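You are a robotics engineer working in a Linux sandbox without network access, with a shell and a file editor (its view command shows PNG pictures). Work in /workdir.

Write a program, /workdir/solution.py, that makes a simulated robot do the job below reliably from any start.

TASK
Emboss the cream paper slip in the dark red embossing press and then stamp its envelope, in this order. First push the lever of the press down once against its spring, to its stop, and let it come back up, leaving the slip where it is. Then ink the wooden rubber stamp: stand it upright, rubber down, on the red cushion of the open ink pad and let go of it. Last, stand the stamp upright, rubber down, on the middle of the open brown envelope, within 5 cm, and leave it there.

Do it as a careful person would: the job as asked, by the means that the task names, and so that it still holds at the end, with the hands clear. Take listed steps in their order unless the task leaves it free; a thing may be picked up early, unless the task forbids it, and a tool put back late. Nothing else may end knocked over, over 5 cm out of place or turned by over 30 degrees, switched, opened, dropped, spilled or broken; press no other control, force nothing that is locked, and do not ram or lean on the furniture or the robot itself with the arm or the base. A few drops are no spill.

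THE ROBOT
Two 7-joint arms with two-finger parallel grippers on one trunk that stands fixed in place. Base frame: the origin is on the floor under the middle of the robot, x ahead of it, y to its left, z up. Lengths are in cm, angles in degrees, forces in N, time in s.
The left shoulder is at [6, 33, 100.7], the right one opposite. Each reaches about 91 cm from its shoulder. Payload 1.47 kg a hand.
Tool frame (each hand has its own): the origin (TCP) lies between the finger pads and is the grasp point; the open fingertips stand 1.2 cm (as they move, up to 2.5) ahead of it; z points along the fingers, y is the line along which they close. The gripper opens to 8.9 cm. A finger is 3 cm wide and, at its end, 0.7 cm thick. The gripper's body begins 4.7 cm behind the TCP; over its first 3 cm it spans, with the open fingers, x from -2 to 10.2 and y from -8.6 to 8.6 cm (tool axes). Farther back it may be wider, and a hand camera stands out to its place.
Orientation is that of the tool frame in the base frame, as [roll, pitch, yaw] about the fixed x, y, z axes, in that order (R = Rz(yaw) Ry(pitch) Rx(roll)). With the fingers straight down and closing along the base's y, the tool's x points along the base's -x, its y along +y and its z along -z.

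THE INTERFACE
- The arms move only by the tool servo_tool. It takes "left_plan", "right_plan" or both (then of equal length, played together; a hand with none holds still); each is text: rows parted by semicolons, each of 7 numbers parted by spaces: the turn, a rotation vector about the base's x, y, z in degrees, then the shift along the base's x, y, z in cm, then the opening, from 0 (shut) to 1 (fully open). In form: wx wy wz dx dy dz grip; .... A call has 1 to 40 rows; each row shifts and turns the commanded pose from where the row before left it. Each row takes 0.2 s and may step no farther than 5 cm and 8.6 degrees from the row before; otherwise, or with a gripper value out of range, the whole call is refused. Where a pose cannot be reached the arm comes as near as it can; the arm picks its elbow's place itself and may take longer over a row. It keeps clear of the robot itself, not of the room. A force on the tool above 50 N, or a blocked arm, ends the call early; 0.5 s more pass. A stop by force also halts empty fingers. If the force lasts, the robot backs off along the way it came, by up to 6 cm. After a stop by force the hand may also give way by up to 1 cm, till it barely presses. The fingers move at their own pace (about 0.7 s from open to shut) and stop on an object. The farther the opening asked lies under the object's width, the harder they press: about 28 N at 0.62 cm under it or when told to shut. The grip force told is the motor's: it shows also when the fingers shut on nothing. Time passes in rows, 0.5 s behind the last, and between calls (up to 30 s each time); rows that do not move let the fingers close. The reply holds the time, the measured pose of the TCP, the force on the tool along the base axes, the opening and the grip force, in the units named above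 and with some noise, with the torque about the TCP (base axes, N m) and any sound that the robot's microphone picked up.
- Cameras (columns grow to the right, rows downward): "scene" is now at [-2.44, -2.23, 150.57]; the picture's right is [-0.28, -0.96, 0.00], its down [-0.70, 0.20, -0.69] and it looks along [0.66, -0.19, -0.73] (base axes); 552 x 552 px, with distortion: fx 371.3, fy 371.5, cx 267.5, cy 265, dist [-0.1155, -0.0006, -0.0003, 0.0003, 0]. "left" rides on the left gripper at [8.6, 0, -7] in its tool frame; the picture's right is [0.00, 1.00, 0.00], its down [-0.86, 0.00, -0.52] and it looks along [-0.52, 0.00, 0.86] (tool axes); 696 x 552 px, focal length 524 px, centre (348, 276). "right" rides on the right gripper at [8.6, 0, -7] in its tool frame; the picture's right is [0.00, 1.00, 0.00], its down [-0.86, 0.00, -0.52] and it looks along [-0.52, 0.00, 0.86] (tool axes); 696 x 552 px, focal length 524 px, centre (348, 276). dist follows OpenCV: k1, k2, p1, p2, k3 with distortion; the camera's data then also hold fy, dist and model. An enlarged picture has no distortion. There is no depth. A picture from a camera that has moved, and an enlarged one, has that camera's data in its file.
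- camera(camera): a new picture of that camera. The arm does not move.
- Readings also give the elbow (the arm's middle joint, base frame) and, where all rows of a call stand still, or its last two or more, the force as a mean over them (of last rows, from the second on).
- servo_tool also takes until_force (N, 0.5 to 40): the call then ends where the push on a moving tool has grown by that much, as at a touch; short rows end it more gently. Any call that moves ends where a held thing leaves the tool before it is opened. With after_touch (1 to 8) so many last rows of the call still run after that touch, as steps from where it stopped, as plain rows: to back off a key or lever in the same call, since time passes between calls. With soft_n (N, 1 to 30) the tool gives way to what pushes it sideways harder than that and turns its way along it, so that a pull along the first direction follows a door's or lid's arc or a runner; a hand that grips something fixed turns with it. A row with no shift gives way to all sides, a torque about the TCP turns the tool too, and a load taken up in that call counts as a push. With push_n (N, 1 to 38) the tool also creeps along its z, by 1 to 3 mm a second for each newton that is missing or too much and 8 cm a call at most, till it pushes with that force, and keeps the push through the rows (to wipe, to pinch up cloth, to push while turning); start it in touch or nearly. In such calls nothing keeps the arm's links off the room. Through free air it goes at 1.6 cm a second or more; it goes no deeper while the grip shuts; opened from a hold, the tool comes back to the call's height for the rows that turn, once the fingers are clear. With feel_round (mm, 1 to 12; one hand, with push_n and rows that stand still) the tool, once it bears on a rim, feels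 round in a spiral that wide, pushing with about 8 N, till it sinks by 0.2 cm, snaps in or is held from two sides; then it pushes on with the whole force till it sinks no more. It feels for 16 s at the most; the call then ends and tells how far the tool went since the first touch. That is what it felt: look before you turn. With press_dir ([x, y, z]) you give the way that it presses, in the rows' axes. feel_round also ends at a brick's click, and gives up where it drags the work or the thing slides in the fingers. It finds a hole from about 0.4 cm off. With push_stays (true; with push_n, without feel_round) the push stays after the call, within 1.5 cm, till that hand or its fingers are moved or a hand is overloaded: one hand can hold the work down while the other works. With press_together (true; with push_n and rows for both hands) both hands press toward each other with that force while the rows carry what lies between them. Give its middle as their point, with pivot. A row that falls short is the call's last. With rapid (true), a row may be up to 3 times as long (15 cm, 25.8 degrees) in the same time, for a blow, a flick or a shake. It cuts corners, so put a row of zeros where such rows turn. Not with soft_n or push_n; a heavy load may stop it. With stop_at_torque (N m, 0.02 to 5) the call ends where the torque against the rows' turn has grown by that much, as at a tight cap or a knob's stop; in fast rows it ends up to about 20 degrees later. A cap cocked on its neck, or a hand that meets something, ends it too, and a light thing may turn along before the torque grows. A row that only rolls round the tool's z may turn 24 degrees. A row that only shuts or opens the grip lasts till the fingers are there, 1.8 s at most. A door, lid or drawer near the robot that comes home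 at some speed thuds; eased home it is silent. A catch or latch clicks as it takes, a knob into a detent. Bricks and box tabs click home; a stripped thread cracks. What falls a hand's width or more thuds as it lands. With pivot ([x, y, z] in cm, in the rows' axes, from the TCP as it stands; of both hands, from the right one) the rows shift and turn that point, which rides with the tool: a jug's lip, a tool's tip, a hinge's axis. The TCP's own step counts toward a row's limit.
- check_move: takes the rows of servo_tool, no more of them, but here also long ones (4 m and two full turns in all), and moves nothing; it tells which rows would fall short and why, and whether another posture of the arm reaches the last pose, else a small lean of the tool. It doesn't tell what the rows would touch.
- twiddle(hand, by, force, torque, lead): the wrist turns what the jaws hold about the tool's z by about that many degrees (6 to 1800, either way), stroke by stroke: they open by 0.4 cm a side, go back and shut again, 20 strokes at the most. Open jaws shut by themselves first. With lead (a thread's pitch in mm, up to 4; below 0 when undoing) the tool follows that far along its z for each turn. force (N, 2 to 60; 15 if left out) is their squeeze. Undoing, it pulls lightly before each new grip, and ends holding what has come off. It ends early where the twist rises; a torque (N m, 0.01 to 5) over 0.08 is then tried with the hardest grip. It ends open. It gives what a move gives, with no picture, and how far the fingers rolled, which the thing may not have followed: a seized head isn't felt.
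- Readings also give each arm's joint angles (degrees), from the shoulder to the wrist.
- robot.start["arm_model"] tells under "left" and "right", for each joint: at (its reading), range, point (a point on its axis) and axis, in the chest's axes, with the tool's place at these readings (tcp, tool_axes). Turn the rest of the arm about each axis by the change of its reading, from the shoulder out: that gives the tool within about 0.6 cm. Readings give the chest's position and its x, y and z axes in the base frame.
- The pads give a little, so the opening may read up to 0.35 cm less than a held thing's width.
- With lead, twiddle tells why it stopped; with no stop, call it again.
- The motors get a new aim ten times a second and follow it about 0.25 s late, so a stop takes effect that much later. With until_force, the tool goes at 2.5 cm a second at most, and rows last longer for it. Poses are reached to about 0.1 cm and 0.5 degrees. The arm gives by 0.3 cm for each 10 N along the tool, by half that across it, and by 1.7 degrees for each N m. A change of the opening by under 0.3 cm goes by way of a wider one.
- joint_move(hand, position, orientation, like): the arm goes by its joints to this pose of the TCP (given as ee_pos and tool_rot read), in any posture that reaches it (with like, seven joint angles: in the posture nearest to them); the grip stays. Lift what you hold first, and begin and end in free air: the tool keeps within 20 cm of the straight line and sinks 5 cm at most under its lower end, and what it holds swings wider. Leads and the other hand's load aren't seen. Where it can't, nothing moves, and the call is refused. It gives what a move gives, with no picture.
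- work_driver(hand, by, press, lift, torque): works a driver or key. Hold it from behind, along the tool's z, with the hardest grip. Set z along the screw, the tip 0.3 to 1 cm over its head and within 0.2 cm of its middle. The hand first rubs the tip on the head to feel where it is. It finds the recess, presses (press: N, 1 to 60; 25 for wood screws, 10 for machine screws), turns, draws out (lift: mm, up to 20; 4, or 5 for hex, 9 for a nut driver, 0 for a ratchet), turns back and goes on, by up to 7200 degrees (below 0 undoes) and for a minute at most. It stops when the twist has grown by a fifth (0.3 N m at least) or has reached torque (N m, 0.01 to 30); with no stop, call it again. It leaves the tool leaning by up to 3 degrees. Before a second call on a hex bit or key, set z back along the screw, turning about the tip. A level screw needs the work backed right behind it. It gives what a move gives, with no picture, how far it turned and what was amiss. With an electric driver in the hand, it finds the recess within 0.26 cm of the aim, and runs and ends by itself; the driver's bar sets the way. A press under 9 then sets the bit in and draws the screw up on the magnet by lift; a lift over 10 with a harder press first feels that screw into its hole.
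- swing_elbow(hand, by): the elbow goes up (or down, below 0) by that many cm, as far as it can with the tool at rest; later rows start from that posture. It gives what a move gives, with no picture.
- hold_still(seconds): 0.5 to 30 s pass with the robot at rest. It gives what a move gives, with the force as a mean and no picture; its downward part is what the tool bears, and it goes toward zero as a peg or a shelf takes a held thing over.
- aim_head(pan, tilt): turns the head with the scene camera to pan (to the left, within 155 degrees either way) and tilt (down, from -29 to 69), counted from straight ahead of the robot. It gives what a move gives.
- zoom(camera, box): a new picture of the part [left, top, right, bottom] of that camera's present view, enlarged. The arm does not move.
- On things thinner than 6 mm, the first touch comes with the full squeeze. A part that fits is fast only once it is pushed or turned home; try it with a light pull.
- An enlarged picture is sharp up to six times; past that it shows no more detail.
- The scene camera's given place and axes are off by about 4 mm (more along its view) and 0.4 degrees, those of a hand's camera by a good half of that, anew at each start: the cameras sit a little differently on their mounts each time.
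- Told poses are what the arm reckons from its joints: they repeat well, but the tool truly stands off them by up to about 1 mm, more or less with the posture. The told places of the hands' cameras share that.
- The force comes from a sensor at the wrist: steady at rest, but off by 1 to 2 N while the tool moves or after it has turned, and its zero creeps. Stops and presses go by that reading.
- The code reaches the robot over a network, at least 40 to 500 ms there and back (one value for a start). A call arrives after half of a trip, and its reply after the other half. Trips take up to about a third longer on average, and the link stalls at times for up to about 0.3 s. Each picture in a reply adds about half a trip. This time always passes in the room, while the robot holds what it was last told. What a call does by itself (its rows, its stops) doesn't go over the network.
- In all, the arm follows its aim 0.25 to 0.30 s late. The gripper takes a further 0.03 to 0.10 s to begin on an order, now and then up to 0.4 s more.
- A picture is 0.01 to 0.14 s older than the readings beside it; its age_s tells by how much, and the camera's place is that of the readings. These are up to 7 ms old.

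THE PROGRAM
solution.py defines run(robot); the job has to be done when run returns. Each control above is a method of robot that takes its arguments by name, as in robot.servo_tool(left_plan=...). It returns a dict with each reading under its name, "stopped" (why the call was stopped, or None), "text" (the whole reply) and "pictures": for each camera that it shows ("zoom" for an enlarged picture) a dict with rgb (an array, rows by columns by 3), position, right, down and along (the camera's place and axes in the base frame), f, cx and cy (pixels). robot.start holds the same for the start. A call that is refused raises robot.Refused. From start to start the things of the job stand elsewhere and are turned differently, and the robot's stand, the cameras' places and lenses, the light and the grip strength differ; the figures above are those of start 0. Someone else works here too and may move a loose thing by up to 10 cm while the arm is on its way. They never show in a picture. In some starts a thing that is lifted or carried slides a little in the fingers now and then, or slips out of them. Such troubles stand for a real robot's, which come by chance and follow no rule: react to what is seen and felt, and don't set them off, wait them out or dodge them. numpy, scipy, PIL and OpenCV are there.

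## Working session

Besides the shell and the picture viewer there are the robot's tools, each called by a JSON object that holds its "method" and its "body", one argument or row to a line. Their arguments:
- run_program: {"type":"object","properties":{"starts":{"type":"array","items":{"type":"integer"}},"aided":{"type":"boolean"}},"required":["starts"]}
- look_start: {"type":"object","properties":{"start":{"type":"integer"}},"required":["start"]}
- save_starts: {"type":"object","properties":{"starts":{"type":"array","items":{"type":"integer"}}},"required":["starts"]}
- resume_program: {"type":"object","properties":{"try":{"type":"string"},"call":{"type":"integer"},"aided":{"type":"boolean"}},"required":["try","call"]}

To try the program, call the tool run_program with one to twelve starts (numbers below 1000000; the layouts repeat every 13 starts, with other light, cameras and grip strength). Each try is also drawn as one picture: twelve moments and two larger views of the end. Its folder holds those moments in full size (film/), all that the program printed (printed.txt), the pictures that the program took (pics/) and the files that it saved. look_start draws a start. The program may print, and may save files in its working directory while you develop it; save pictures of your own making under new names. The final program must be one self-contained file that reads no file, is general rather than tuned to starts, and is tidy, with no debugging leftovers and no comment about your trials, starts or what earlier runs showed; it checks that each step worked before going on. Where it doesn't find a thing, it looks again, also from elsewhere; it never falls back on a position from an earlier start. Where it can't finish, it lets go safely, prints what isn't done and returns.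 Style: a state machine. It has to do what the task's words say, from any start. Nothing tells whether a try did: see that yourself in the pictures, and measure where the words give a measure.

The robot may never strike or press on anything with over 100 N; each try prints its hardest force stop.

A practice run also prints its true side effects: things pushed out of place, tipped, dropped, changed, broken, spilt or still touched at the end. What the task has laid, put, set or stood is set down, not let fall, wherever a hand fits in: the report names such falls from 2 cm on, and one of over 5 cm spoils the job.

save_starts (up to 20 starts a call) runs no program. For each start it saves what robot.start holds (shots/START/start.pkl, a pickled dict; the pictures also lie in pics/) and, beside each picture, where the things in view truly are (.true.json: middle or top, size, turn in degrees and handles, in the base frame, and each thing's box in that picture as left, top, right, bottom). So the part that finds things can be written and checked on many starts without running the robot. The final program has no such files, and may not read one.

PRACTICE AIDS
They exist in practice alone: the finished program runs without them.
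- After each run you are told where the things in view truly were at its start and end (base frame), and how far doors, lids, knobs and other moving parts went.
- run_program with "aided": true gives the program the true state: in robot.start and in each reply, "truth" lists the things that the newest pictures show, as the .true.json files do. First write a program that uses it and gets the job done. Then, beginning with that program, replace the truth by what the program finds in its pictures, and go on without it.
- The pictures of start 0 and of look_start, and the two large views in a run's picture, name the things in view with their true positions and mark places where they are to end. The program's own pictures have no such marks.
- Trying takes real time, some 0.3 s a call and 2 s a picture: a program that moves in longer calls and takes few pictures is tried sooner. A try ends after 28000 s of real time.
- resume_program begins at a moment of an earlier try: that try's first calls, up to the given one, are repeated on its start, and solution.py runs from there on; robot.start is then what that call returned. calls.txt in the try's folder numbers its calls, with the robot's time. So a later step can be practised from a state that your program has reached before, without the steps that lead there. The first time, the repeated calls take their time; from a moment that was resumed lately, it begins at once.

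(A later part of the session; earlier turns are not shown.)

View /workdir/v/a.png

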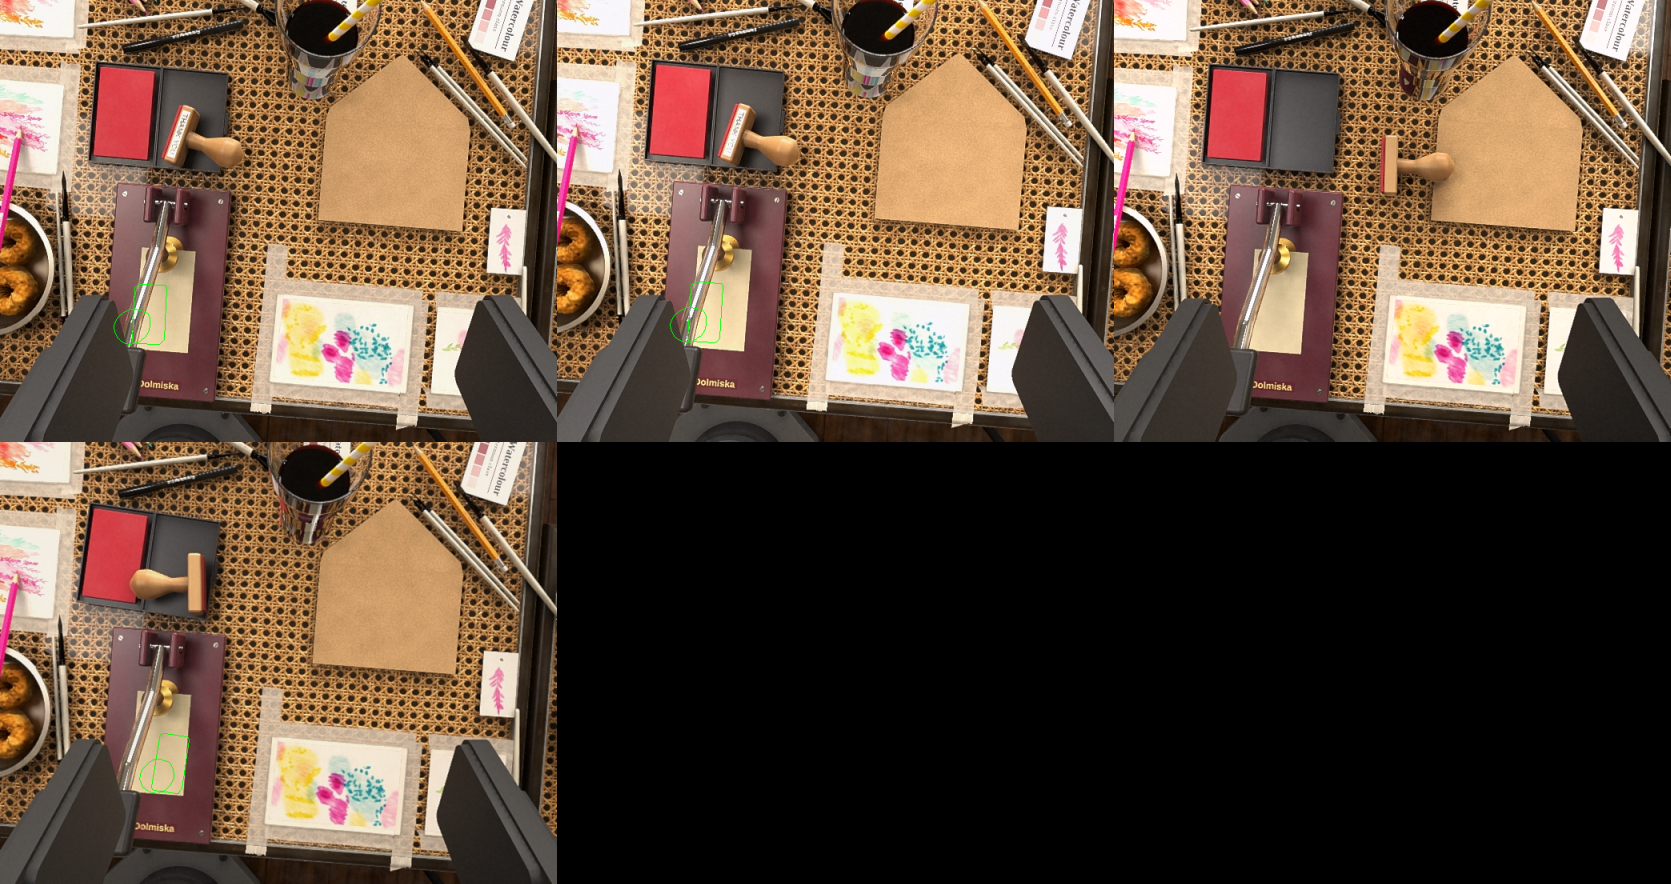

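```bash
cd /workdir && wc -l main.py && sed -n 1,420p main.py
```

```text
990 main.py
"""Emboss the slip in the press, ink the rubber stamp and stand it on the envelope.

The right hand does the job and finds everything with its own camera. The state machine is the
class Job at the end of the file. Lengths are in cm, angles in degrees, forces in N.
"""

from dataclasses import dataclass, replace
from enum import Enum, auto
from functools import cached_property
from itertools import combinations, product

import cv2
import numpy as np
from scipy.ndimage import map_coordinates
from scipy.optimize import minimize
from scipy.spatial import cKDTree
from scipy.spatial.transform import Rotation

UP = np.array([0.0, 0.0, 1.0])


# ---------------------------------------------------------------- geometry

@dataclass
class Pose:
    position: np.ndarray
    rotation: Rotation

    def apply(self, points):
        return self.position + self.rotation.apply(points)

    def moved(self, shift, turn=0.0):
        """This pose, shifted along the base's axes and turned about the vertical."""
        return Pose(self.position + shift, yawed(turn) * self.rotation)

    def lifted_to(self, z):
        return Pose(at_height(self.position, z), self.rotation)

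    @property
    def yaw(self):
        return bearing(self.rotation.apply([1, 0, 0]))


def yawed(degrees):
    return Rotation.from_euler("z", degrees, degrees=True)


def bearing(direction):
    return float(np.degrees(np.arctan2(direction[1], direction[0])))


def wrapped(angle, period):
    return (angle + period / 2) % period - period / 2


def unit(vector):
    return vector / np.linalg.norm(vector, axis=-1, keepdims=True)


def at_height(point, z):
    return np.array([point[0], point[1], z], float)


def level_distance(a, b):
    return float(np.hypot(a[0] - b[0], a[1] - b[1]))


def rectangle(length, width, z=0.0):
    return np.array([(i * length / 2, j * width / 2, z) for i, j in ((1, 1), (-1, 1), (-1, -1), (1, -1))])


def ring(radius, z=0.0, count=24):
    angles = np.linspace(0.0, 2 * np.pi, count, endpoint=False)
    return np.c_[radius * np.cos(angles), radius * np.sin(angles), np.full(count, z)]


def along_path(corners, count):
    """`count` points on each leg of a path, without the corners."""
    return np.vstack([np.linspace(a, b, count + 2)[1:-1] for a, b in zip(corners, corners[1:])])


def hull(points):
    return cv2.convexHull(np.float32(points))[:, 0].astype(float)


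def along_outline(polygon, count):
    """Evenly spread points on a counter-clockwise polygon, with their outward normals."""
    sides = np.roll(polygon, -1, axis=0) - polygon
    lengths = np.linalg.norm(sides, axis=1)
    ends = np.cumsum(lengths)
    places = (np.arange(count) + 0.5) / count * ends[-1]
    side = np.searchsorted(ends, places)
    direction = unit(sides[side])
    normals = np.zeros_like(direction)
    normals[:, 0], normals[:, 1] = direction[:, 1], -direction[:, 0]
    return polygon[side] + direction * (places - ends[side] + lengths[side])[:, None], normals


def beyond(polygon, points):
    """How far each point lies outside a convex counter-clockwise polygon (below 0: inside)."""
    sides = np.roll(polygon, -1, axis=0) - polygon
    normals = unit(np.c_[sides[:, 1], -sides[:, 0]])
    return (points[..., :2] @ normals.T - (polygon[:, :2] * normals).sum(axis=1)).max(axis=-1)


def best_fit(score, steps):
    """The numbers near zero that give the highest score, and that score."""
    simplex = np.vstack([np.zeros(len(steps)), np.eye(len(steps))])
    fit = minimize(lambda x: -score(x * steps), simplex[0], method="Nelder-Mead",
                   options={"initial_simplex": simplex, "xatol": 0.03, "fatol": 1e-3})
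    return fit.x * steps, -fit.fun


# ---------------------------------------------------------------- the things, each in its own frame

@dataclass(frozen=True)
class Colour:
    hue: float
    spread: float
    saturation: tuple
    value: tuple


@dataclass(frozen=True, eq=False)
class Face:
    """The top of a flat thing: its outline, its height over the table and how it looks."""
    name: str
    outline: np.ndarray
    height: float
    colour: Colour
    smooth: bool = False

    @property
    def radius(self):
        return np.linalg.norm(self.outline, axis=1).max()


TABLE_PANE = 0.3
TABLE_RGB = np.array([0.57, 0.44, 0.32])
TAN = Colour(31, 11, (0.25, 0.78), (0.25, 1.0))
PRESS = Face("press", rectangle(23.0, 12.4), 1.2, Colour(-10, 27, (0.1, 0.65), (0.12, 0.8)))
SLIP = Face("slip", rectangle(11.0, 5.8), 1.2, Colour(58, 35, (0.08, 0.43), (0.45, 1.0)))
PADDLE = Face("lever's paddle", rectangle(4.8, 3.4), 13.8, Colour(0, 180, (0.0, 0.26), (0.05, 0.5)))
CUSHION = Face("ink cushion", rectangle(9.9, 6.1), 1.15, Colour(-4, 12, (0.45, 0.9), (0.45, 1.0)))
ENVELOPE = Face("envelope", np.array([(-7.3, 8, 0), (-7.3, -8, 0), (4.7, -8, 0), (11.7, 0, 0), (4.7, 8, 0)]),
                0.1, TAN, smooth=True)
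DRINK = Face("drink", ring(3.0), 10.7, Colour(0, 180, (0.0, 1.0), (0.0, 0.12)))

# The glass, with room for its straw: from the middle of its foot.
GLASS = np.vstack([ring(r, z) for r, z in zip(np.linspace(2.7, 4.5, 12), np.linspace(0.0, 19.0, 12))])

# The press: from the middle of its plate's top, with x toward the hinge of the lever.
HINGE = np.array([9.5, 0.0, 2.4])
PADDLE_AT_REST = np.array([-4.6, 0.0, 12.7])
LEVER_SWING = 24.0
LEVER = np.vstack([along_path([(11.5, y, 3.8), (6.5, y, 3.8), (-2.2, y, 11.6), (-7.2, y, 14.2)], 8)
                   for y in (-1.7, 0.0, 1.7)])

# The stamp: from the middle of its knob, with x along its block.
KNOB_HEIGHT = 6.1
KNOB_RADIUS = 1.56
KNOB = np.vstack([ring(r, z) for r, z in ((0.72, -3.1), (KNOB_RADIUS, -0.4), (1.52, 0.5), (1.0, 1.2), (0.2, 1.7))])
BLOCK = np.vstack([corner + ring(0.3, z, 8) for corner in rectangle(5.5, 2.5) for z in (-5.7, -4.7)])
RUBBER = rectangle(5.7, 2.7, -KNOB_HEIGHT)
WOOD_SPOTS = np.vstack([ring(0.5, 0.5, 5), ring(1.05, 0.3, 11)]
                       + [rectangle(length, width, -4.6) for length in (3.4, 4.2, 5.0) for width in (0.7, 2.0)])

# The hand, in the tool frame.
CAMERA_SEAT = np.array([8.6, 0.0, -7.0])
CAMERA_DOWN_LEAN = 31.0
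SHUT_TIP = 2.25
OPEN_FINGER_EDGE = np.array([(1.55, -5.15, -0.73), (1.55, -5.13, 0.86), (1.55, -4.57, 0.86),
                             (1.2, -4.43, 0.98), (-1.32, -4.43, 0.93), (-1.31, -4.43, -0.67)])
# Balls (x, y, z, radius) that cover the half-open hand up to the wrist, and a stamp in it (base axes).
HAND_BALLS = np.array([(0, side * y, z, r) for side in (-1, 1)
                       for y, z, r in ((3.4, 0.4, 1.8), (4.4, -2.5, 1.9), (6.2, -5.8, 2.3), (2.5, -9.5, 3.8))]
                      + [(0, 0, -14, 4.0), (0, 0, -19, 4.2), (0, 0, -24, 4.5), (8.6, 0, -6.5, 2.6)])
STAMP_BALLS = np.array([(0, 0, 0, 1.6), (0, 0, -4.8, 3.5)])


# ---------------------------------------------------------------- seeing

@dataclass
class Picture:
    rgb: np.ndarray
    eye: np.ndarray
    axes: np.ndarray
    focal: float
    middle: np.ndarray
    tool: Pose
    opening: float

    def corrected(self, seat_error, colour_gain):
        return replace(self, eye=self.eye + seat_error @ self.axes, rgb=self.rgb * colour_gain)

    def pixels(self, points):
        rays = (points - self.eye) @ self.axes.T
        return self.middle - 0.5 + self.focal * rays[..., :2] / np.maximum(rays[..., 2:], 1e-3)

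    def field(self, z):
        """The middle and the reach of what is in sight on a level plane."""
        depth = (z - self.eye[2]) / self.axes[2, 2]
        return self.eye + depth * self.axes[2], 1.1 * depth * self.middle[0] / self.focal

    @cached_property
    def unhidden(self):
        """The mask of the pixels that the fingers leave free."""
        mask = np.ones(self.rgb.shape[:2], np.float32)
        inner = self.opening / 2
        tip = SHUT_TIP - 1.2 * (self.opening / 8.9) ** 2
        for side in (-1, 1):
            finger = [(x, side * y, z) for x in (-1.5, 1.7)
                      for y, z in ((inner, tip), (inner + 1.0, tip), (inner + 2.5, -4.0), (inner, -4.0))]
            cv2.fillConvexPoly(mask, np.int32(hull(self.pixels(self.tool.apply(finger)))), 0)
        return mask


class TopView:
    """A picture redrawn on the level plane through `centre`; columns run along x, rows along y."""

    def __init__(self, picture, centre, reach, cell=0.1):
        self.eye = picture.eye
        self.cell = cell
        self.corner = centre - [reach, reach, 0]
        steps = np.arange(int(2 * reach / cell) + 1)
        self.grid = self.points(np.stack(np.meshgrid(steps, steps), axis=-1))
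        source = np.float32(picture.pixels(self.grid))
        shrink = cell * picture.focal / np.linalg.norm(self.eye - centre)
        rgb = cv2.GaussianBlur(picture.rgb, (0, 0), max(0.6, 0.4 * shrink))
        self.rgb = cv2.remap(rgb, source, None, cv2.INTER_LINEAR, borderMode=cv2.BORDER_REPLICATE)
        self.seen = cv2.remap(picture.unhidden, source, None, cv2.INTER_NEAREST)

    def points(self, pixels):
        return self.corner + self.cell * np.asarray(pixels) @ np.eye(2, 3)

    def pixels(self, points):
        rays = points - self.eye
        on_plane = self.eye + rays * (self.corner[2] - self.eye[2]) / rays[:, 2:]
        return (on_plane - self.corner)[:, :2] / self.cell

    def blur(self, image, size):
        return cv2.GaussianBlur(image, (0, 0), size / self.cell)

    def coloured(self, colour):
        hue, saturation, value = cv2.split(cv2.cvtColor(self.blur(self.rgb, 0.07), cv2.COLOR_RGB2HSV))
        return self.seen * ((np.abs(wrapped(hue - colour.hue, 360)) <= colour.spread)
                            & (saturation >= colour.saturation[0]) & (saturation <= colour.saturation[1])
                            & (value >= colour.value[0]) & (np.minimum(value, 1) <= colour.value[1]))

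    def looks_like(self, face):
        return self.coloured(face.colour) * (self.smooth if face.smooth else 1)

    @cached_property
    def gradients(self):
        """The squared relative change of brightness per cm, and its parts by the doubled angle."""
        dy, dx = np.gradient(np.log(self.blur(self.rgb, 0.06) + 0.08), self.cell, axis=(0, 1))
        return (dx * dx + dy * dy).mean(axis=2), (dx * dx - dy * dy).mean(axis=2), (2 * dx * dy).mean(axis=2)

    @cached_property
    def edges(self):
        """The cosine and sine of the edges' doubled angle, fading to 0 where there is no edge."""
        square, cosine, sine = self.gradients
        return self.seen * cosine / (square + 0.1), self.seen * sine / (square + 0.1)

    @cached_property
    def smooth(self):
        """1 on a plain surface, 0 on a patterned one."""
        return np.clip(2.0 - self.blur(np.sqrt(self.gradients[0]), 0.15) / 0.55, 0, 1)

    @cached_property
    def wood(self):
        return self.blur(self.coloured(TAN), 0.1) * self.smooth

    @cached_property
    def pattern(self):
        """The fine texture, from -1 to 1, whatever the light."""
        logs = np.log(self.rgb.mean(axis=2) + 0.08)
        return np.tanh(6 * (self.blur(logs, 0.15) - self.blur(logs, 0.8)))


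def sample(image, pixels):
    return map_coordinates(image, [pixels[..., 1], pixels[..., 0]], order=1)


def colour_gain(pictures):
    """The factors on red, green and blue that give the tabletop in these pictures its true colour."""
    pixels = np.vstack([cv2.GaussianBlur(p.rgb, (0, 0), 8)[::4, ::4][p.unhidden[::4, ::4] > 0] for p in pictures]) + 1e-3
    brightness = pixels.mean(axis=1, keepdims=True)
    return np.float32(TABLE_RGB / (np.median(pixels / brightness, axis=0) * np.median(brightness)))


def seat_error(pictures):
    """How far the camera sits off its told place (in its own axes), from where the open fingers show."""
    first = pictures[0]
    grey = cv2.GaussianBlur(np.log(np.mean([p.rgb for p in pictures], axis=(0, 3)) + 0.04), (0, 0), 1.5)
    edge = along_path(OPEN_FINGER_EDGE, 12)
    onward = edge + 0.01 * np.repeat(np.diff(OPEN_FINGER_EDGE, axis=0), 12, axis=0)
    points = first.tool.apply(np.vstack([edge, onward * [1, -1, 1]]))
    tangents = unit(first.pixels(first.tool.apply(np.vstack([onward, edge * [1, -1, 1]]))) - first.pixels(points))
    outward = 2 * np.c_[tangents[:, 1], -tangents[:, 0]]

    def contrast(errors):
        pixels = first.pixels(points - (errors @ first.axes)[..., None, :])
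        return np.tanh(4 * (sample(grey, pixels + outward) - sample(grey, pixels - outward))).mean(axis=-1)

    trials = np.array(list(product(np.arange(-0.84, 0.85, 0.07), repeat=3)))
    rough = trials[np.argmax(np.concatenate([contrast(part) for part in np.array_split(trials, 25)]))]
    change, score = best_fit(lambda x: contrast(rough + x), [0.04, 0.04, 0.08])
    return rough + change if score > 0.4 else np.zeros(3)


def table_height(pictures, centre):
    """The top of the pane over the patterned plane on which pictures from different places agree, or None."""
    def agreement(z, cell):
        views = [TopView(picture, at_height(centre, z), 20, cell) for picture in pictures]
        pairs = [(a.pattern * a.seen * b.seen, b.pattern * a.seen * b.seen) for a, b in combinations(views, 2)]
        return 2 * sum((a * b).mean() for a, b in pairs) / (sum((a * a + b * b).mean() for a, b in pairs) + 0.01)

    rough = max(pictures[0].eye[2] - np.geomspace(28, 66, 64), key=lambda z: agreement(z, 0.4))
    score, z = max((agreement(z, 0.2), z) for z in rough + np.arange(-0.6, 0.65, 0.1))
    return z + TABLE_PANE if score > 0.3 else None


def face_match(view, mask, face, pose):
    """How well the face's colour ends at its outline, from 0 to 1; a small part may be hidden."""
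    points, normals = along_outline(pose.apply(face.outline), 80)
    inner, outer = (view.pixels(np.vstack([points + side * gap * normals for gap in (0.15, 0.4, 0.7)]))
                    for side in (-1, 1))
    seen = sample(view.seen, inner) * sample(view.seen, outer)
    return ((sample(mask, inner) - sample(mask, outer)) * seen).mean() / max(seen.mean(), 0.9)


def fit_face(picture, face, guess):
    """The score and the pose of a face that lies close to the guess."""
    view = TopView(picture, guess.position, face.radius + 3)
    mask = view.blur(view.looks_like(face), 0.12)
    change, score = best_fit(lambda x: face_match(view, mask, face, guess.moved([x[0], x[1], 0], x[2])),
                             [0.4, 0.4, 3.0])
    return score, guess.moved([change[0], change[1], 0], change[2])


def guess_face(picture, face, z, near):
    """The pose at which the face's shape best covers its colour."""
    view = TopView(picture, *(picture.field(z) if near is None else (at_height(near, z), face.radius + 4)), 0.15)
    cell = 3 * view.cell
    mask = view.blur(view.looks_like(face), 0.2)[::3, ::3]
    half = int(face.radius / cell) + 4
    steps = cell * np.arange(-half, half + 1)
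    grid = np.stack(np.meshgrid(steps, steps), axis=-1)
    guesses = []
    for yaw in range(0, 360, 6):
        out = beyond(yawed(yaw).apply(face.outline), grid)
        inner, outer = (out < 0) & (out > -2.5), (out > 0) & (out < 1.2)
        cover = cv2.filter2D(mask, -1, inner / inner.sum() - outer / outer.sum(), borderType=cv2.BORDER_CONSTANT)
        _, score, _, place = cv2.minMaxLoc(cover)
        guesses.append((score, place, yaw))
    _, place, yaw = max(guesses)
    return Pose(view.points(3 * np.array(place)), yawed(yaw))


def find_face(pictures, face, table, near=None):
    """The pose of a face from the picture that shows it best and most squarely, or None."""
    fits = []
    for picture in pictures:
        score, pose = fit_face(picture, face, guess_face(picture, face, table + face.height, near))
        if score > 0.38:
            fits.append((score - 0.005 * level_distance(pose.position, picture.eye), pose))
    return max(fits, key=lambda fit: fit[0])[1] if fits else None


def still_there(picture, face, pose, held_stamp):
    """Whether the part of a face that shows past the fingers and the held stamp is where it was."""
    view = TopView(picture, pose.position, face.radius + 2)
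    shown = view.seen.copy()
    stamp_outline = np.int32(hull(view.pixels(held_stamp.apply(np.vstack([KNOB, BLOCK])))))
    cv2.fillConvexPoly(shown, stamp_outline, 0)
    cv2.polylines(shown, [stamp_outline], True, 0, int(1.0 / view.cell))
    mask = view.looks_like(face)
    out = beyond(pose.apply(face.outline), view.grid)
    inner, outer = shown * ((out < -0.2) & (out > -2.0)), shown * ((out > 0.2) & (out < 1.5))
    return (mask * inner).sum() / (inner.sum() + 1) - 2 * (mask * outer).sum() / (outer.sum() + 1) > 0.4


def stamp_match(view, pose):
    """How well the outlines of the knob and the block, and plain wood within them, show at this pose."""
    knob = hull(view.pixels(pose.apply(KNOB)))
    block = hull(view.pixels(pose.apply(BLOCK)))
    scores = []
    for outline, count in ((knob, 40), (block, 70)):
        points, normals = along_outline(outline, count)
        weight = np.ones(count) if outline is knob else np.clip(beyond(knob, points) * view.cell / 0.2, 0, 1)
        x, y = normals.T
        edge = sample(view.edges[0], points) * (x * x - y * y) + sample(view.edges[1], points) * 2 * x * y
        scores.append((edge * weight).sum() / ((sample(view.seen, points) * weight).sum() + 4))
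    spots = view.pixels(pose.apply(WOOD_SPOTS))
    weight = np.clip(np.abs(beyond(knob, spots)) * view.cell / 0.4, 0, 1) ** 2
    scores.append((sample(view.wood, spots) * weight).sum() / ((sample(view.seen, spots) * weight).sum() + 2))
    return np.cbrt(np.prod(np.maximum(scores, 0.01)))


def knob_spots(view, count):
    """The places that look most like a round wooden knob."""
    steps = view.cell * np.arange(-24, 25)
    x, y = np.meshgrid(steps, steps)
    radius, angle = np.hypot(x, y), np.arctan2(y, x)
    rim = np.exp(-0.5 * ((radius - KNOB_RADIUS - 0.03) / 0.09) ** 2)
    disc = np.float32(radius < 1.1)
    roundness = sum(cv2.filter2D(edge, -1, rim * wave(2 * angle)) for edge, wave in zip(view.edges, (np.cos, np.sin)))
    likeness = roundness * cv2.filter2D(view.wood, -1, disc)
    for _ in range(count):
        place = cv2.minMaxLoc(likeness)[3]
        cv2.circle(likeness, place, 8, 0, -1)
        yield view.points(place)


def fit_stamp(pictures, knob):
    """The score and the pose of an upright stamp with its knob about here; two pictures also give its height."""
    views = [TopView(picture, knob, 8.0, 0.08) for picture in pictures]
    views = [view for view in views if sample(view.seen, view.pixels(knob + ring(1.0))).mean() > 0.9]
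    if not views:
```

```bash
cd /workdir && sed -n 420,1100p main.py
```

```text
    if not views:
        return 0.0, None
    guess = max((Pose(knob, yawed(yaw)) for yaw in range(-90, 90, 6)),
                key=lambda pose: sum(stamp_match(view, pose) for view in views))

    def changed(x):
        return guess.moved([x[1], x[2], x[3:].sum()], x[0])

    change, score = best_fit(lambda x: np.mean([stamp_match(view, changed(x)) for view in views]),
                             [3.0, 0.15, 0.15, 0.3] if len(views) > 1 else [3.0, 0.15, 0.15])
    return score, changed(change)


def find_stamp(pictures, knob_heights, near=None):
    """The pose of the upright stamp whose knob is at about one of these heights, or None."""
    spots = [] if near is None else [near]
    for picture in pictures:
        z = knob_heights[0]
        view = TopView(picture, *(picture.field(z) if near is None else (at_height(near, z), 4.5)), 0.08)
        for spot, z in product(knob_spots(view, 2), knob_heights):
            knob = picture.eye + (spot - picture.eye) * (z - picture.eye[2]) / (spot[2] - picture.eye[2])
            if all(np.linalg.norm(knob - other) > 0.4 for other in spots):
                spots.append(knob)
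    score, pose = max((fit_stamp(pictures, knob) for knob in spots), key=lambda fit: fit[0])
    return pose if score > 0.46 else None


def find_glass(pictures, centre, table):
    """The foot of the glass, under the place where all pictures show the dark disc of its drink, or None."""
    views = [TopView(picture, at_height(centre, table + DRINK.height), 30, 0.3) for picture in pictures]
    dark, seen = sum(view.looks_like(DRINK) for view in views), sum(view.seen for view in views)
    steps = views[0].cell * np.arange(-25, 26)
    out = np.hypot(*np.meshgrid(steps, steps)) - DRINK.radius

    def dark_share(area):
        return cv2.filter2D(dark, -1, area / area.sum()) / np.maximum(cv2.filter2D(seen, -1, area / area.sum()), 1.2)

    _, score, _, place = cv2.minMaxLoc(dark_share(out < 0) - 2 * dark_share((out > 0.6) & (out < 3.0)))
    return at_height(views[0].points(place), table) if score > 0.3 else None


# ---------------------------------------------------------------- planning

SHOULDER = np.array([6.0, -33.0, 100.7])
WRIST_BEHIND = 24.7
WRIST_ASIDE = 7.6
WRIST_REACH = 64.2
GRIP_BELOW_KNOB = 0.4
CARRY_GAP = 2.4


def outward(point):
    return bearing(point - SHOULDER)


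def hand_pose(position, heading, lean):
    """The fingers lean from straight down toward the heading, with the camera on their upper side."""
    return Pose(np.asarray(position, float), Rotation.from_euler("xyz", [180, -lean, heading], degrees=True))


def viewing_pose(eye):
    """The pose of the hand whose camera looks straight down from this place."""
    pose = hand_pose(eye, outward(eye) / 2, CAMERA_DOWN_LEAN)
    return pose.moved(-pose.rotation.apply(CAMERA_SEAT))


def backed_off(pose, distance):
    return pose.moved(distance * (0.25 * UP - pose.rotation.apply(UP)))


def wrist_of(pose):
    """The middle of the wrist, when it lies toward the shoulder, and the axis that it bends about."""
    fingers = pose.rotation.apply(UP)
    behind = pose.position - WRIST_BEHIND * fingers
    axis = unit(np.cross(fingers, SHOULDER - behind))
    return behind + WRIST_ASIDE * np.cross(axis, fingers), axis


def least_lean(position, heading, lowest):
    """The smallest lean of the fingers at which the arm reaches this place, or None."""
    for lean in range(lowest, 57, 2):
        if np.linalg.norm(wrist_of(hand_pose(position, heading, lean))[0] - SHOULDER) < WRIST_REACH:
            return lean
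    return None


def clearance(pose, obstacles):
    """The smallest gap between the obstacles and the forearm, the hand and a stamp in it."""
    wrist, axis = wrist_of(pose)
    forearm = unit(SHOULDER - wrist)
    arm = [wrist - 5 * axis, wrist, wrist + 5 * axis, wrist + 5 * forearm, wrist + 10 * forearm]
    centres = np.vstack([pose.apply(HAND_BALLS[:, :3]), pose.position + STAMP_BALLS[:, :3], arm])
    return (obstacles.query(centres)[0] - np.r_[HAND_BALLS[:, 3], STAMP_BALLS[:, 3], np.full(len(arm), 4.2)]).min()


def crowding(gap):
    return 8 * max(0.0, 3.0 - gap) ** 2


def between(a, b, share):
    turn = Rotation.from_rotvec(share * (b.rotation * a.rotation.inv()).as_rotvec())
    return Pose(a.position + share * (b.position - a.position), turn * a.rotation)


def plan_grips(source, target, wanted_turn, keenness, obstacles):
    """The hand's poses for taking the stamp and for setting it down, or None.

    Both lean alike, so that the stamp stays upright. Their headings differ by about the wanted turn;
    the keenness (0 to 1) weighs that against the arm's reach and the room around the hand.
    """
    def choices(position, swings):
        for swing in swings:
            lean = least_lean(position, outward(position) + swing, 32)
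            if lean is not None:
                yield swing, lean

    plans = []
    for (swing_a, lean_a), (swing_b, lean_b), spare_lean in product(choices(source, range(-35, 41, 5)),
                                                                    choices(target, range(-20, 21, 5)), (0, 4, 8)):
        lean = max(lean_a, lean_b) + spare_lean
        take = hand_pose(source, outward(source) + swing_a, lean)
        put = hand_pose(target, outward(target) + swing_b, lean)
        gaps = clearance(take, obstacles), clearance(put, obstacles)
        askew = abs(wrapped(put.yaw - take.yaw - wanted_turn, 180))
        strain = (swing_a ** 2 + swing_b ** 2) / 100 + abs(lean - 36) / 2
        cost = keenness * max(0.0, askew - 8) + strain + sum(map(crowding, gaps))
        if min(gaps) > -2.0:
            plans.append((cost, take, put))
    return min(plans, key=lambda plan: plan[0])[1:] if plans else None


def plan_detour(start, end, obstacles):
    """The pose to pass on the way between two poses so as to keep clear of the obstacles."""
    aside = yawed(bearing(end.position - start.position)).apply([0, 1, 0])

    def cost(via):
        legs = (start, via), (via, end)
        gaps = [clearance(between(a, b, share), obstacles) for a, b in legs for share in np.linspace(0, 1, 6)]
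        return sum(level_distance(a.position, b.position) for a, b in legs) + sum(map(crowding, gaps)) / 3

    return min((between(start, end, share).moved(side * aside)
                for share in (0.5, 0.3, 0.7) for side in np.arange(-7.5, 8, 1.5)), key=cost)


# ---------------------------------------------------------------- moving

ROW_SECONDS = 0.2
ROWS_PER_CALL = 40
OPEN, HALF_OPEN, SHUT = 1.0, 0.68, 0.0


class Setback(Exception):
    """A step did not work."""


class Arm:
    """One arm, with the pose that it was last told and its latest readings."""

    def __init__(self, robot, side):
        self.robot = robot
        self.side = side
        self.reply = robot.start
        self.aim = self.pose
        self.grip = OPEN
        self.seat_error = np.zeros(3)
        self.colour_gain = np.ones(3, np.float32)

    @property
    def pose(self):
        return Pose(np.array(self.reply[f"{self.side}_ee_pos"], float),
                    Rotation.from_euler("xyz", self.reply[f"{self.side}_tool_rot"], degrees=True))

    @property
    def opening(self):
        return self.reply[f"{self.side}_gripper_width"]

    @property
    def upward_force(self):
        return self.reply[f"{self.side}_contact_force"][2]

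    def play(self, rows, **options):
        """Run rows of turns and shifts; returns why they ended early or fell short, or None."""
        for first in range(0, len(rows), ROWS_PER_CALL):
            plan = "; ".join(" ".join(f"{value:.4f}" for value in (*row, self.grip))
                             for row in rows[first:first + ROWS_PER_CALL])
            self.reply = self.robot.servo_tool(**{f"{self.side}_plan": plan}, **options)
            trouble = self.reply["stopped"] or next((key for key in self.reply if "out of reach" in key), None)
            if trouble:
                self.aim = self.pose
                return trouble
        return None

    def try_move(self, *poses, speed=18.0, **options):
        """Go through the poses in straight lines; returns why the hand did not get there, or None."""
        rows = []
        for start, end in zip((self.aim, *poses), poses):
            turn = (end.rotation * start.rotation.inv()).as_rotvec(degrees=True)
            shift = end.position - start.position
            count = int(max(np.linalg.norm(shift) / (speed * ROW_SECONDS), np.linalg.norm(turn) / 6.0)) + 1
            rows += [np.r_[turn, shift] / count] * count
        trouble = self.play(rows, **options)
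        if not trouble:
            self.aim = poses[-1]
        return trouble

    def move(self, *poses, **options):
        trouble = self.try_move(*poses, **options)
        if trouble:
            raise Setback(f"a move ended early: {trouble}")

    def touch(self, *poses, speed, force):
        """Go through the poses until something pushes back; returns whether it did."""
        self.try_move(*poses, speed=speed, until_force=force)
        return bool(self.reply["stopped"])

    def rest(self, rows=1):
        self.play([np.zeros(6)] * rows)

    def set_grip(self, grip):
        self.grip = grip
        self.rest()

    def unwind(self, pose):
        """Go to a pose in free air by the joints, ending with the elbow up and the wrist untwisted."""
        self.reply = self.robot.joint_move(hand=self.side, position=pose.position.tolist(),
                                           orientation=pose.rotation.as_euler("xyz", degrees=True).tolist(),
                                           like=[outward(pose.position), 0, 0, 110, 0, 45, 0])
        self.aim = pose
        if self.reply["stopped"]:
            self.aim = self.pose
            raise Setback(f"a move ended early: {self.reply['stopped']}")

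    def look(self):
        """A picture from the hand at rest."""
        self.rest()
        shot = self.robot.camera(camera=self.side)["pictures"][self.side]
        axes = np.array([shot["right"], shot["down"], shot["along"]], float)
        picture = Picture(np.float32(shot["rgb"]) / 256, np.array(shot["position"], float), axes, shot["f"],
                          np.array([shot["cx"], shot["cy"]]), self.pose, self.opening)
        return picture.corrected(self.seat_error, self.colour_gain)

    def calibrate(self, pictures):
        """Correct the camera's place and colours, in these pictures of the table and in all later ones."""
        error, gain = seat_error(pictures), colour_gain(pictures)
        self.seat_error = self.seat_error + error
        self.colour_gain = self.colour_gain * gain
        return [picture.corrected(error, gain) for picture in pictures]


# ---------------------------------------------------------------- the job

# Places for the camera that together cover what the right arm can reach, tried in this order.
LOOKOUTS = np.array([(72, -22, 122), (70, -42, 122), (64, -4, 122), (56, -26, 126)], float)
LEFT_HAND_REST = np.array([36.0, 38.0, 112.0])
MOST_SETBACKS = 10
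MOST_OFF_MIDDLE = 2.5


class State(Enum):
    PREPARE = auto()
    SURVEY = auto()
    FIND_LEVER = auto()
    PUSH_LEVER = auto()
    CHECK_PRESS = auto()
    FIND_STAMP = auto()
    PLAN = auto()
    GRASP = auto()
    CARRY = auto()
    SET_DOWN = auto()
    RECOVER = auto()
    GIVE_UP = auto()
    END = auto()


class NotInSight(Setback):
    """A thing was not found from the present lookout."""


class Job:
    """Each state is a method that returns the next state, or raises Setback."""

    def __init__(self, robot):
        self.robot = robot
        self.arm = Arm(robot, "right")
        self.idle_arm = Arm(robot, "left")
        self.prepared = False
        self.lever_pushed = False
        self.embossed = False
        self.destinations = [CUSHION, ENVELOPE]
        self.holding = False
        self.set_downs = 0
        self.just_set_down = False
        self.setbacks = 0
        self.misses = 0
        self.pictures = []
        self.glass = np.empty((0, 3))
        self.table = self.press = self.paddle = self.slip = self.stamp = self.destination = None
        self.take = self.put = self.route = None

    def run(self):
        steps = {
            State.PREPARE: self.prepare,
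            State.SURVEY: self.survey,
            State.FIND_LEVER: self.find_lever,
            State.PUSH_LEVER: self.push_lever,
            State.CHECK_PRESS: self.check_press,
            State.FIND_STAMP: self.find_stamp,
            State.PLAN: self.plan,
            State.GRASP: self.grasp,
            State.CARRY: self.carry,
            State.SET_DOWN: self.set_down,
            State.RECOVER: self.recover,
            State.GIVE_UP: self.give_up,
        }
        state = State.PREPARE
        while state is not State.END:
            try:
                state = steps[state]()
            except (Setback, self.robot.Refused) as trouble:
                print(f"{state.name}: {trouble}")
                self.setbacks += 1
                self.misses += isinstance(trouble, NotInSight)
                if state is State.GIVE_UP:
                    state = State.END
                else:
                    state = State.RECOVER if self.setbacks < MOST_SETBACKS else State.GIVE_UP

    # ------------------------------------------------------------ states

    def prepare(self):
        """Take the left hand out of the way."""
        self.idle_arm.move(Pose(LEFT_HAND_REST, self.idle_arm.aim.rotation))
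        self.prepared = True
        return State.SURVEY

    def survey(self):
        """Photograph the table from three places side by side."""
        eyes = [self.lookout + shift for shift in ((0, -13, 0), (2, 0, 0), (0, 13, 0))]
        if self.arm.aim.position[1] > self.lookout[1]:
            eyes.reverse()
        first = viewing_pose(eyes[0])
        self.arm.grip = OPEN
        self.arm.move(self.arm.aim.lifted_to(first.position[2]))
        self.arm.unwind(first)
        self.pictures = [self.look_from(eye) for eye in eyes]
        if self.table is None:
            self.pictures = self.arm.calibrate(self.pictures)
            self.table = table_height(self.pictures, self.lookout)
        if self.table is None:
            raise NotInSight("the table is not in sight")
        if self.embossed:
            return State.FIND_STAMP
        return State.CHECK_PRESS if self.lever_pushed else State.FIND_LEVER

    def find_lever(self):
        """Look at the press from above, for the end that the paddle is at and for the slip."""
        self.press = self.find(PRESS)
        picture = self.look_from(self.press.position + 35 * UP)
        plate_score, plate = fit_face(picture, PRESS, self.press)
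        ends = [plate, plate.moved(0, 180)]
        fits = [fit_face(picture, PADDLE, Pose(end.apply(PADDLE_AT_REST), end.rotation)) for end in ends]
        best = int(fits[1][0] > fits[0][0])
        self.press, (paddle_score, self.paddle) = ends[best], fits[best]
        self.slip = find_face([picture, *self.pictures], SLIP, self.table, near=plate.position)
        if min(plate_score, paddle_score) < 0.38 or self.slip is None:
            raise NotInSight("the press with its raised lever and the slip is not in sight")
        return State.PUSH_LEVER

    def push_lever(self):
        """Push the paddle along its arc to the stop with the shut fingers, and ease it back up."""
        ahead = outward(self.paddle.position)
        heading = ahead + wrapped(self.press.yaw - ahead, 90)
        lean = least_lean(self.paddle.position, heading, 0)
        if lean is None:
            raise Setback("the lever is out of reach")

        def on_paddle(swing):
            lever = Rotation.from_euler("y", -swing, degrees=True).apply(PADDLE_AT_REST - HINGE)
            return hand_pose(self.press.apply(HINGE + lever) + (SHUT_TIP + 0.3) * UP, heading, lean)

        above = on_paddle(0).moved(2.5 * UP)
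        self.arm.grip = SHUT
        self.arm.move(above.moved(4 * UP), above)
        free_force = self.arm.upward_force
        if self.arm.touch(*map(on_paddle, np.arange(0, LEVER_SWING + 7, 3)), speed=2.5, force=8):
            contact = self.arm.pose.position
            self.arm.move(self.arm.aim.moved(-0.9 * UP), speed=1.5)
            firm = self.arm.upward_force - free_force > 8 and contact[2] - self.arm.pose.position[2] < 0.4
            self.lever_pushed = firm and abs(contact[2] - on_paddle(LEVER_SWING).position[2]) < 2.0
        way_back = [pose for pose in map(on_paddle, np.arange(LEVER_SWING, -1, -3))
                    if pose.position[2] > self.arm.pose.position[2]]
        self.arm.move(*way_back, above, speed=4.0)
        self.arm.move(above.moved(4 * UP))
        self.pictures = []
        if not self.lever_pushed:
            raise Setback("the lever's stop was not felt")
        return State.CHECK_PRESS

    def check_press(self):
        """See that the lever has come back up and the slip has stayed."""
        self.arm.grip = OPEN
        picture = self.look_from(self.press.position + 35 * UP)
        score, paddle = fit_face(picture, PADDLE, self.paddle)
        if score < 0.38 or level_distance(paddle.position, self.paddle.position) > 0.5:
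            raise NotInSight("the lever is not seen back up")
        slip = find_face([picture, *self.pictures], SLIP, self.table, near=self.press.position)
        if slip is None or level_distance(slip.position, self.slip.position) > 2.0:
            raise NotInSight("the slip is not seen in its place")
        self.embossed = True
        print("The slip is embossed and the lever is back up.")
        return State.SURVEY

    def find_stamp(self):
        """Find the stamp and, if it was just set down, judge whether it stands where it should."""
        self.stamp = find_stamp(self.pictures, self.table + KNOB_HEIGHT + np.array([0, CUSHION.height]))
        if self.stamp is None:
            raise NotInSight("no upright stamp is in sight")
        if self.just_set_down and self.stands_on(self.destinations[0]):
            print(f"The stamp stands on the {self.destinations.pop(0).name}.")
            self.set_downs = 0
        self.just_set_down = False
        return State.PLAN if self.destinations else State.END

    def plan(self):
        """Choose how to take the stamp, which way to carry it and how to set it down."""
        face = self.destinations[0]
        if self.set_downs >= 4:
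            return State.GIVE_UP
        self.destination = self.find(face)
        obstacles = self.obstacles()
        source = self.stamp.position - GRIP_BELOW_KNOB * UP
        target = self.destination.position + (KNOB_HEIGHT - GRIP_BELOW_KNOB) * UP
        keenness = 0.7 ** self.setbacks if face is CUSHION else 0.0
        grips = plan_grips(source, target, self.destination.yaw - self.stamp.yaw, keenness, obstacles)
        if grips is None:
            raise Setback(f"the hand cannot take the stamp to the {face.name}")
        self.take, self.put = grips
        level = self.table + CUSHION.height + CARRY_GAP + KNOB_HEIGHT - GRIP_BELOW_KNOB
        start, end = (pose.lifted_to(level) for pose in grips)
        self.route = [start, plan_detour(start, end, obstacles), end]
        return State.GRASP

    def grasp(self):
        """Close in on the knob, looking at each stage, and shut the fingers on it."""
        self.arm.move(backed_off(self.take, 17), backed_off(self.take, 10))
        self.follow_stamp(1.0)
        self.arm.grip = HALF_OPEN
        self.arm.move(backed_off(self.take, 4.5), speed=12.0)
        self.follow_stamp(0.8)
        self.arm.move(self.take, speed=2.5, until_force=6)
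        self.follow_stamp(0.6)
        if level_distance(self.take.position, self.arm.pose.position) > 0.15:
            self.arm.move(self.arm.aim.moved(self.take.position - self.arm.pose.position))
        self.arm.set_grip(SHUT)
        self.holding = True
        self.check_grip("the fingers missed the knob")
        return State.CARRY

    def carry(self):
        """Carry the stamp low over the table, and see that its destination has not moved."""
        face = self.destinations[0]
        self.arm.move(self.route[0], speed=6.0)
        self.check_grip()
        self.arm.move(*self.route[1:], speed=11.0)
        picture = self.arm.look()
        self.check_grip()
        held = Pose(picture.tool.position + GRIP_BELOW_KNOB * UP, yawed(self.stamp.yaw + self.put.yaw - self.take.yaw))
        if not still_there(picture, face, self.destination, held):
            raise Setback(f"the {face.name} is not where it was")
        return State.SET_DOWN

    def set_down(self):
        """Stand the stamp on its destination and let go of it."""
        self.lower(self.put)
        self.check_grip()
        self.release()
        self.set_downs += 1
        self.just_set_down = True
        return State.SURVEY

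    def recover(self):
        """Free the hand and look at everything anew."""
        if not self.prepared:
            return State.PREPARE
        self.free_hand()
        return State.SURVEY

    def give_up(self):
        """Say what is not done, and leave the hand empty and clear."""
        undone = ["embossing the slip"] * (not self.embossed)
        undone += [f"standing the stamp on the {face.name}" for face in self.destinations]
        print(f"Not done: {', '.join(undone)}.")
        self.free_hand()
        return State.END

    # ------------------------------------------------------------ what the states share

    @property
    def lookout(self):
        return LOOKOUTS[self.misses % len(LOOKOUTS)]

    def look_from(self, eye):
        self.arm.move(viewing_pose(eye))
        return self.arm.look()

    def find(self, face):
        pose = find_face(self.pictures, face, self.table)
        if pose is None:
            raise NotInSight(f"the {face.name} is not in sight")
        return pose

    def stands_on(self, face):
        place = self.find(face)
        if abs(self.stamp.position[2] - KNOB_HEIGHT - place.position[2]) > 0.8:
            return False
        if face is ENVELOPE:
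            return level_distance(self.stamp.position, place.position) < MOST_OFF_MIDDLE
        return beyond(place.apply(face.outline), self.stamp.apply(RUBBER)).max() < 0.25

    def obstacles(self):
        """Points on the tall things: the lever and the glass."""
        glass = find_glass(self.pictures, self.lookout, self.table)
        if glass is not None:
            self.glass = glass + GLASS
        return cKDTree(np.vstack([self.press.apply(LEVER), self.glass]))

    def follow_stamp(self, tolerance):
        """Correct the grip's place from a new picture."""
        seen = find_stamp([self.arm.look()], [self.stamp.position[2]], near=self.stamp.position)
        if seen is None or level_distance(seen.position, self.stamp.position) > tolerance:
            raise Setback("the stamp is not where it was")
        shift = seen.position - self.stamp.position
        self.stamp, self.take, self.route[0] = (pose.moved(shift) for pose in (self.stamp, self.take, self.route[0]))

    def knob_in_fingers(self):
        return self.holding and 2.2 < self.arm.opening < 2 * KNOB_RADIUS + 0.4

    def check_grip(self, complaint="the stamp has slipped out of the fingers"):
        if not self.knob_in_fingers():
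            raise Setback(complaint)

    def lower(self, pose):
        if not self.arm.touch(pose.moved(-1.0 * UP), speed=1.2, force=3):
            raise Setback("nothing was felt under the stamp")

    def release(self):
        """Open the fingers and draw the hand back and up."""
        self.arm.set_grip(HALF_OPEN)
        self.holding = False
        here = self.arm.aim
        self.arm.move(backed_off(here, 4.5), speed=7.0)
        self.arm.move(backed_off(here, 15))

    def free_hand(self):
        """Set a held stamp down, if firmly held where it was taken, and lift the hand off the table."""
        if self.knob_in_fingers():
            start, via = self.route[:2]
            here = self.arm.aim.lifted_to(start.position[2])
            passed = level_distance(here.position, start.position) > level_distance(via.position, start.position)
            self.arm.try_move(here, *[via] * passed, start, speed=8.0)
        if self.holding and self.arm.opening > 0.6:
            self.arm.touch(self.arm.aim.moved(-4.0 * UP), speed=1.2, force=3)
            self.release()
        self.holding = False
        if self.table is not None and self.arm.aim.position[2] < self.table + 15:
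            self.arm.move(self.arm.aim.moved(4 * UP), speed=7.0)
            self.arm.move(backed_off(self.arm.aim, 11))


def run(robot):
    Job(robot).run()
```

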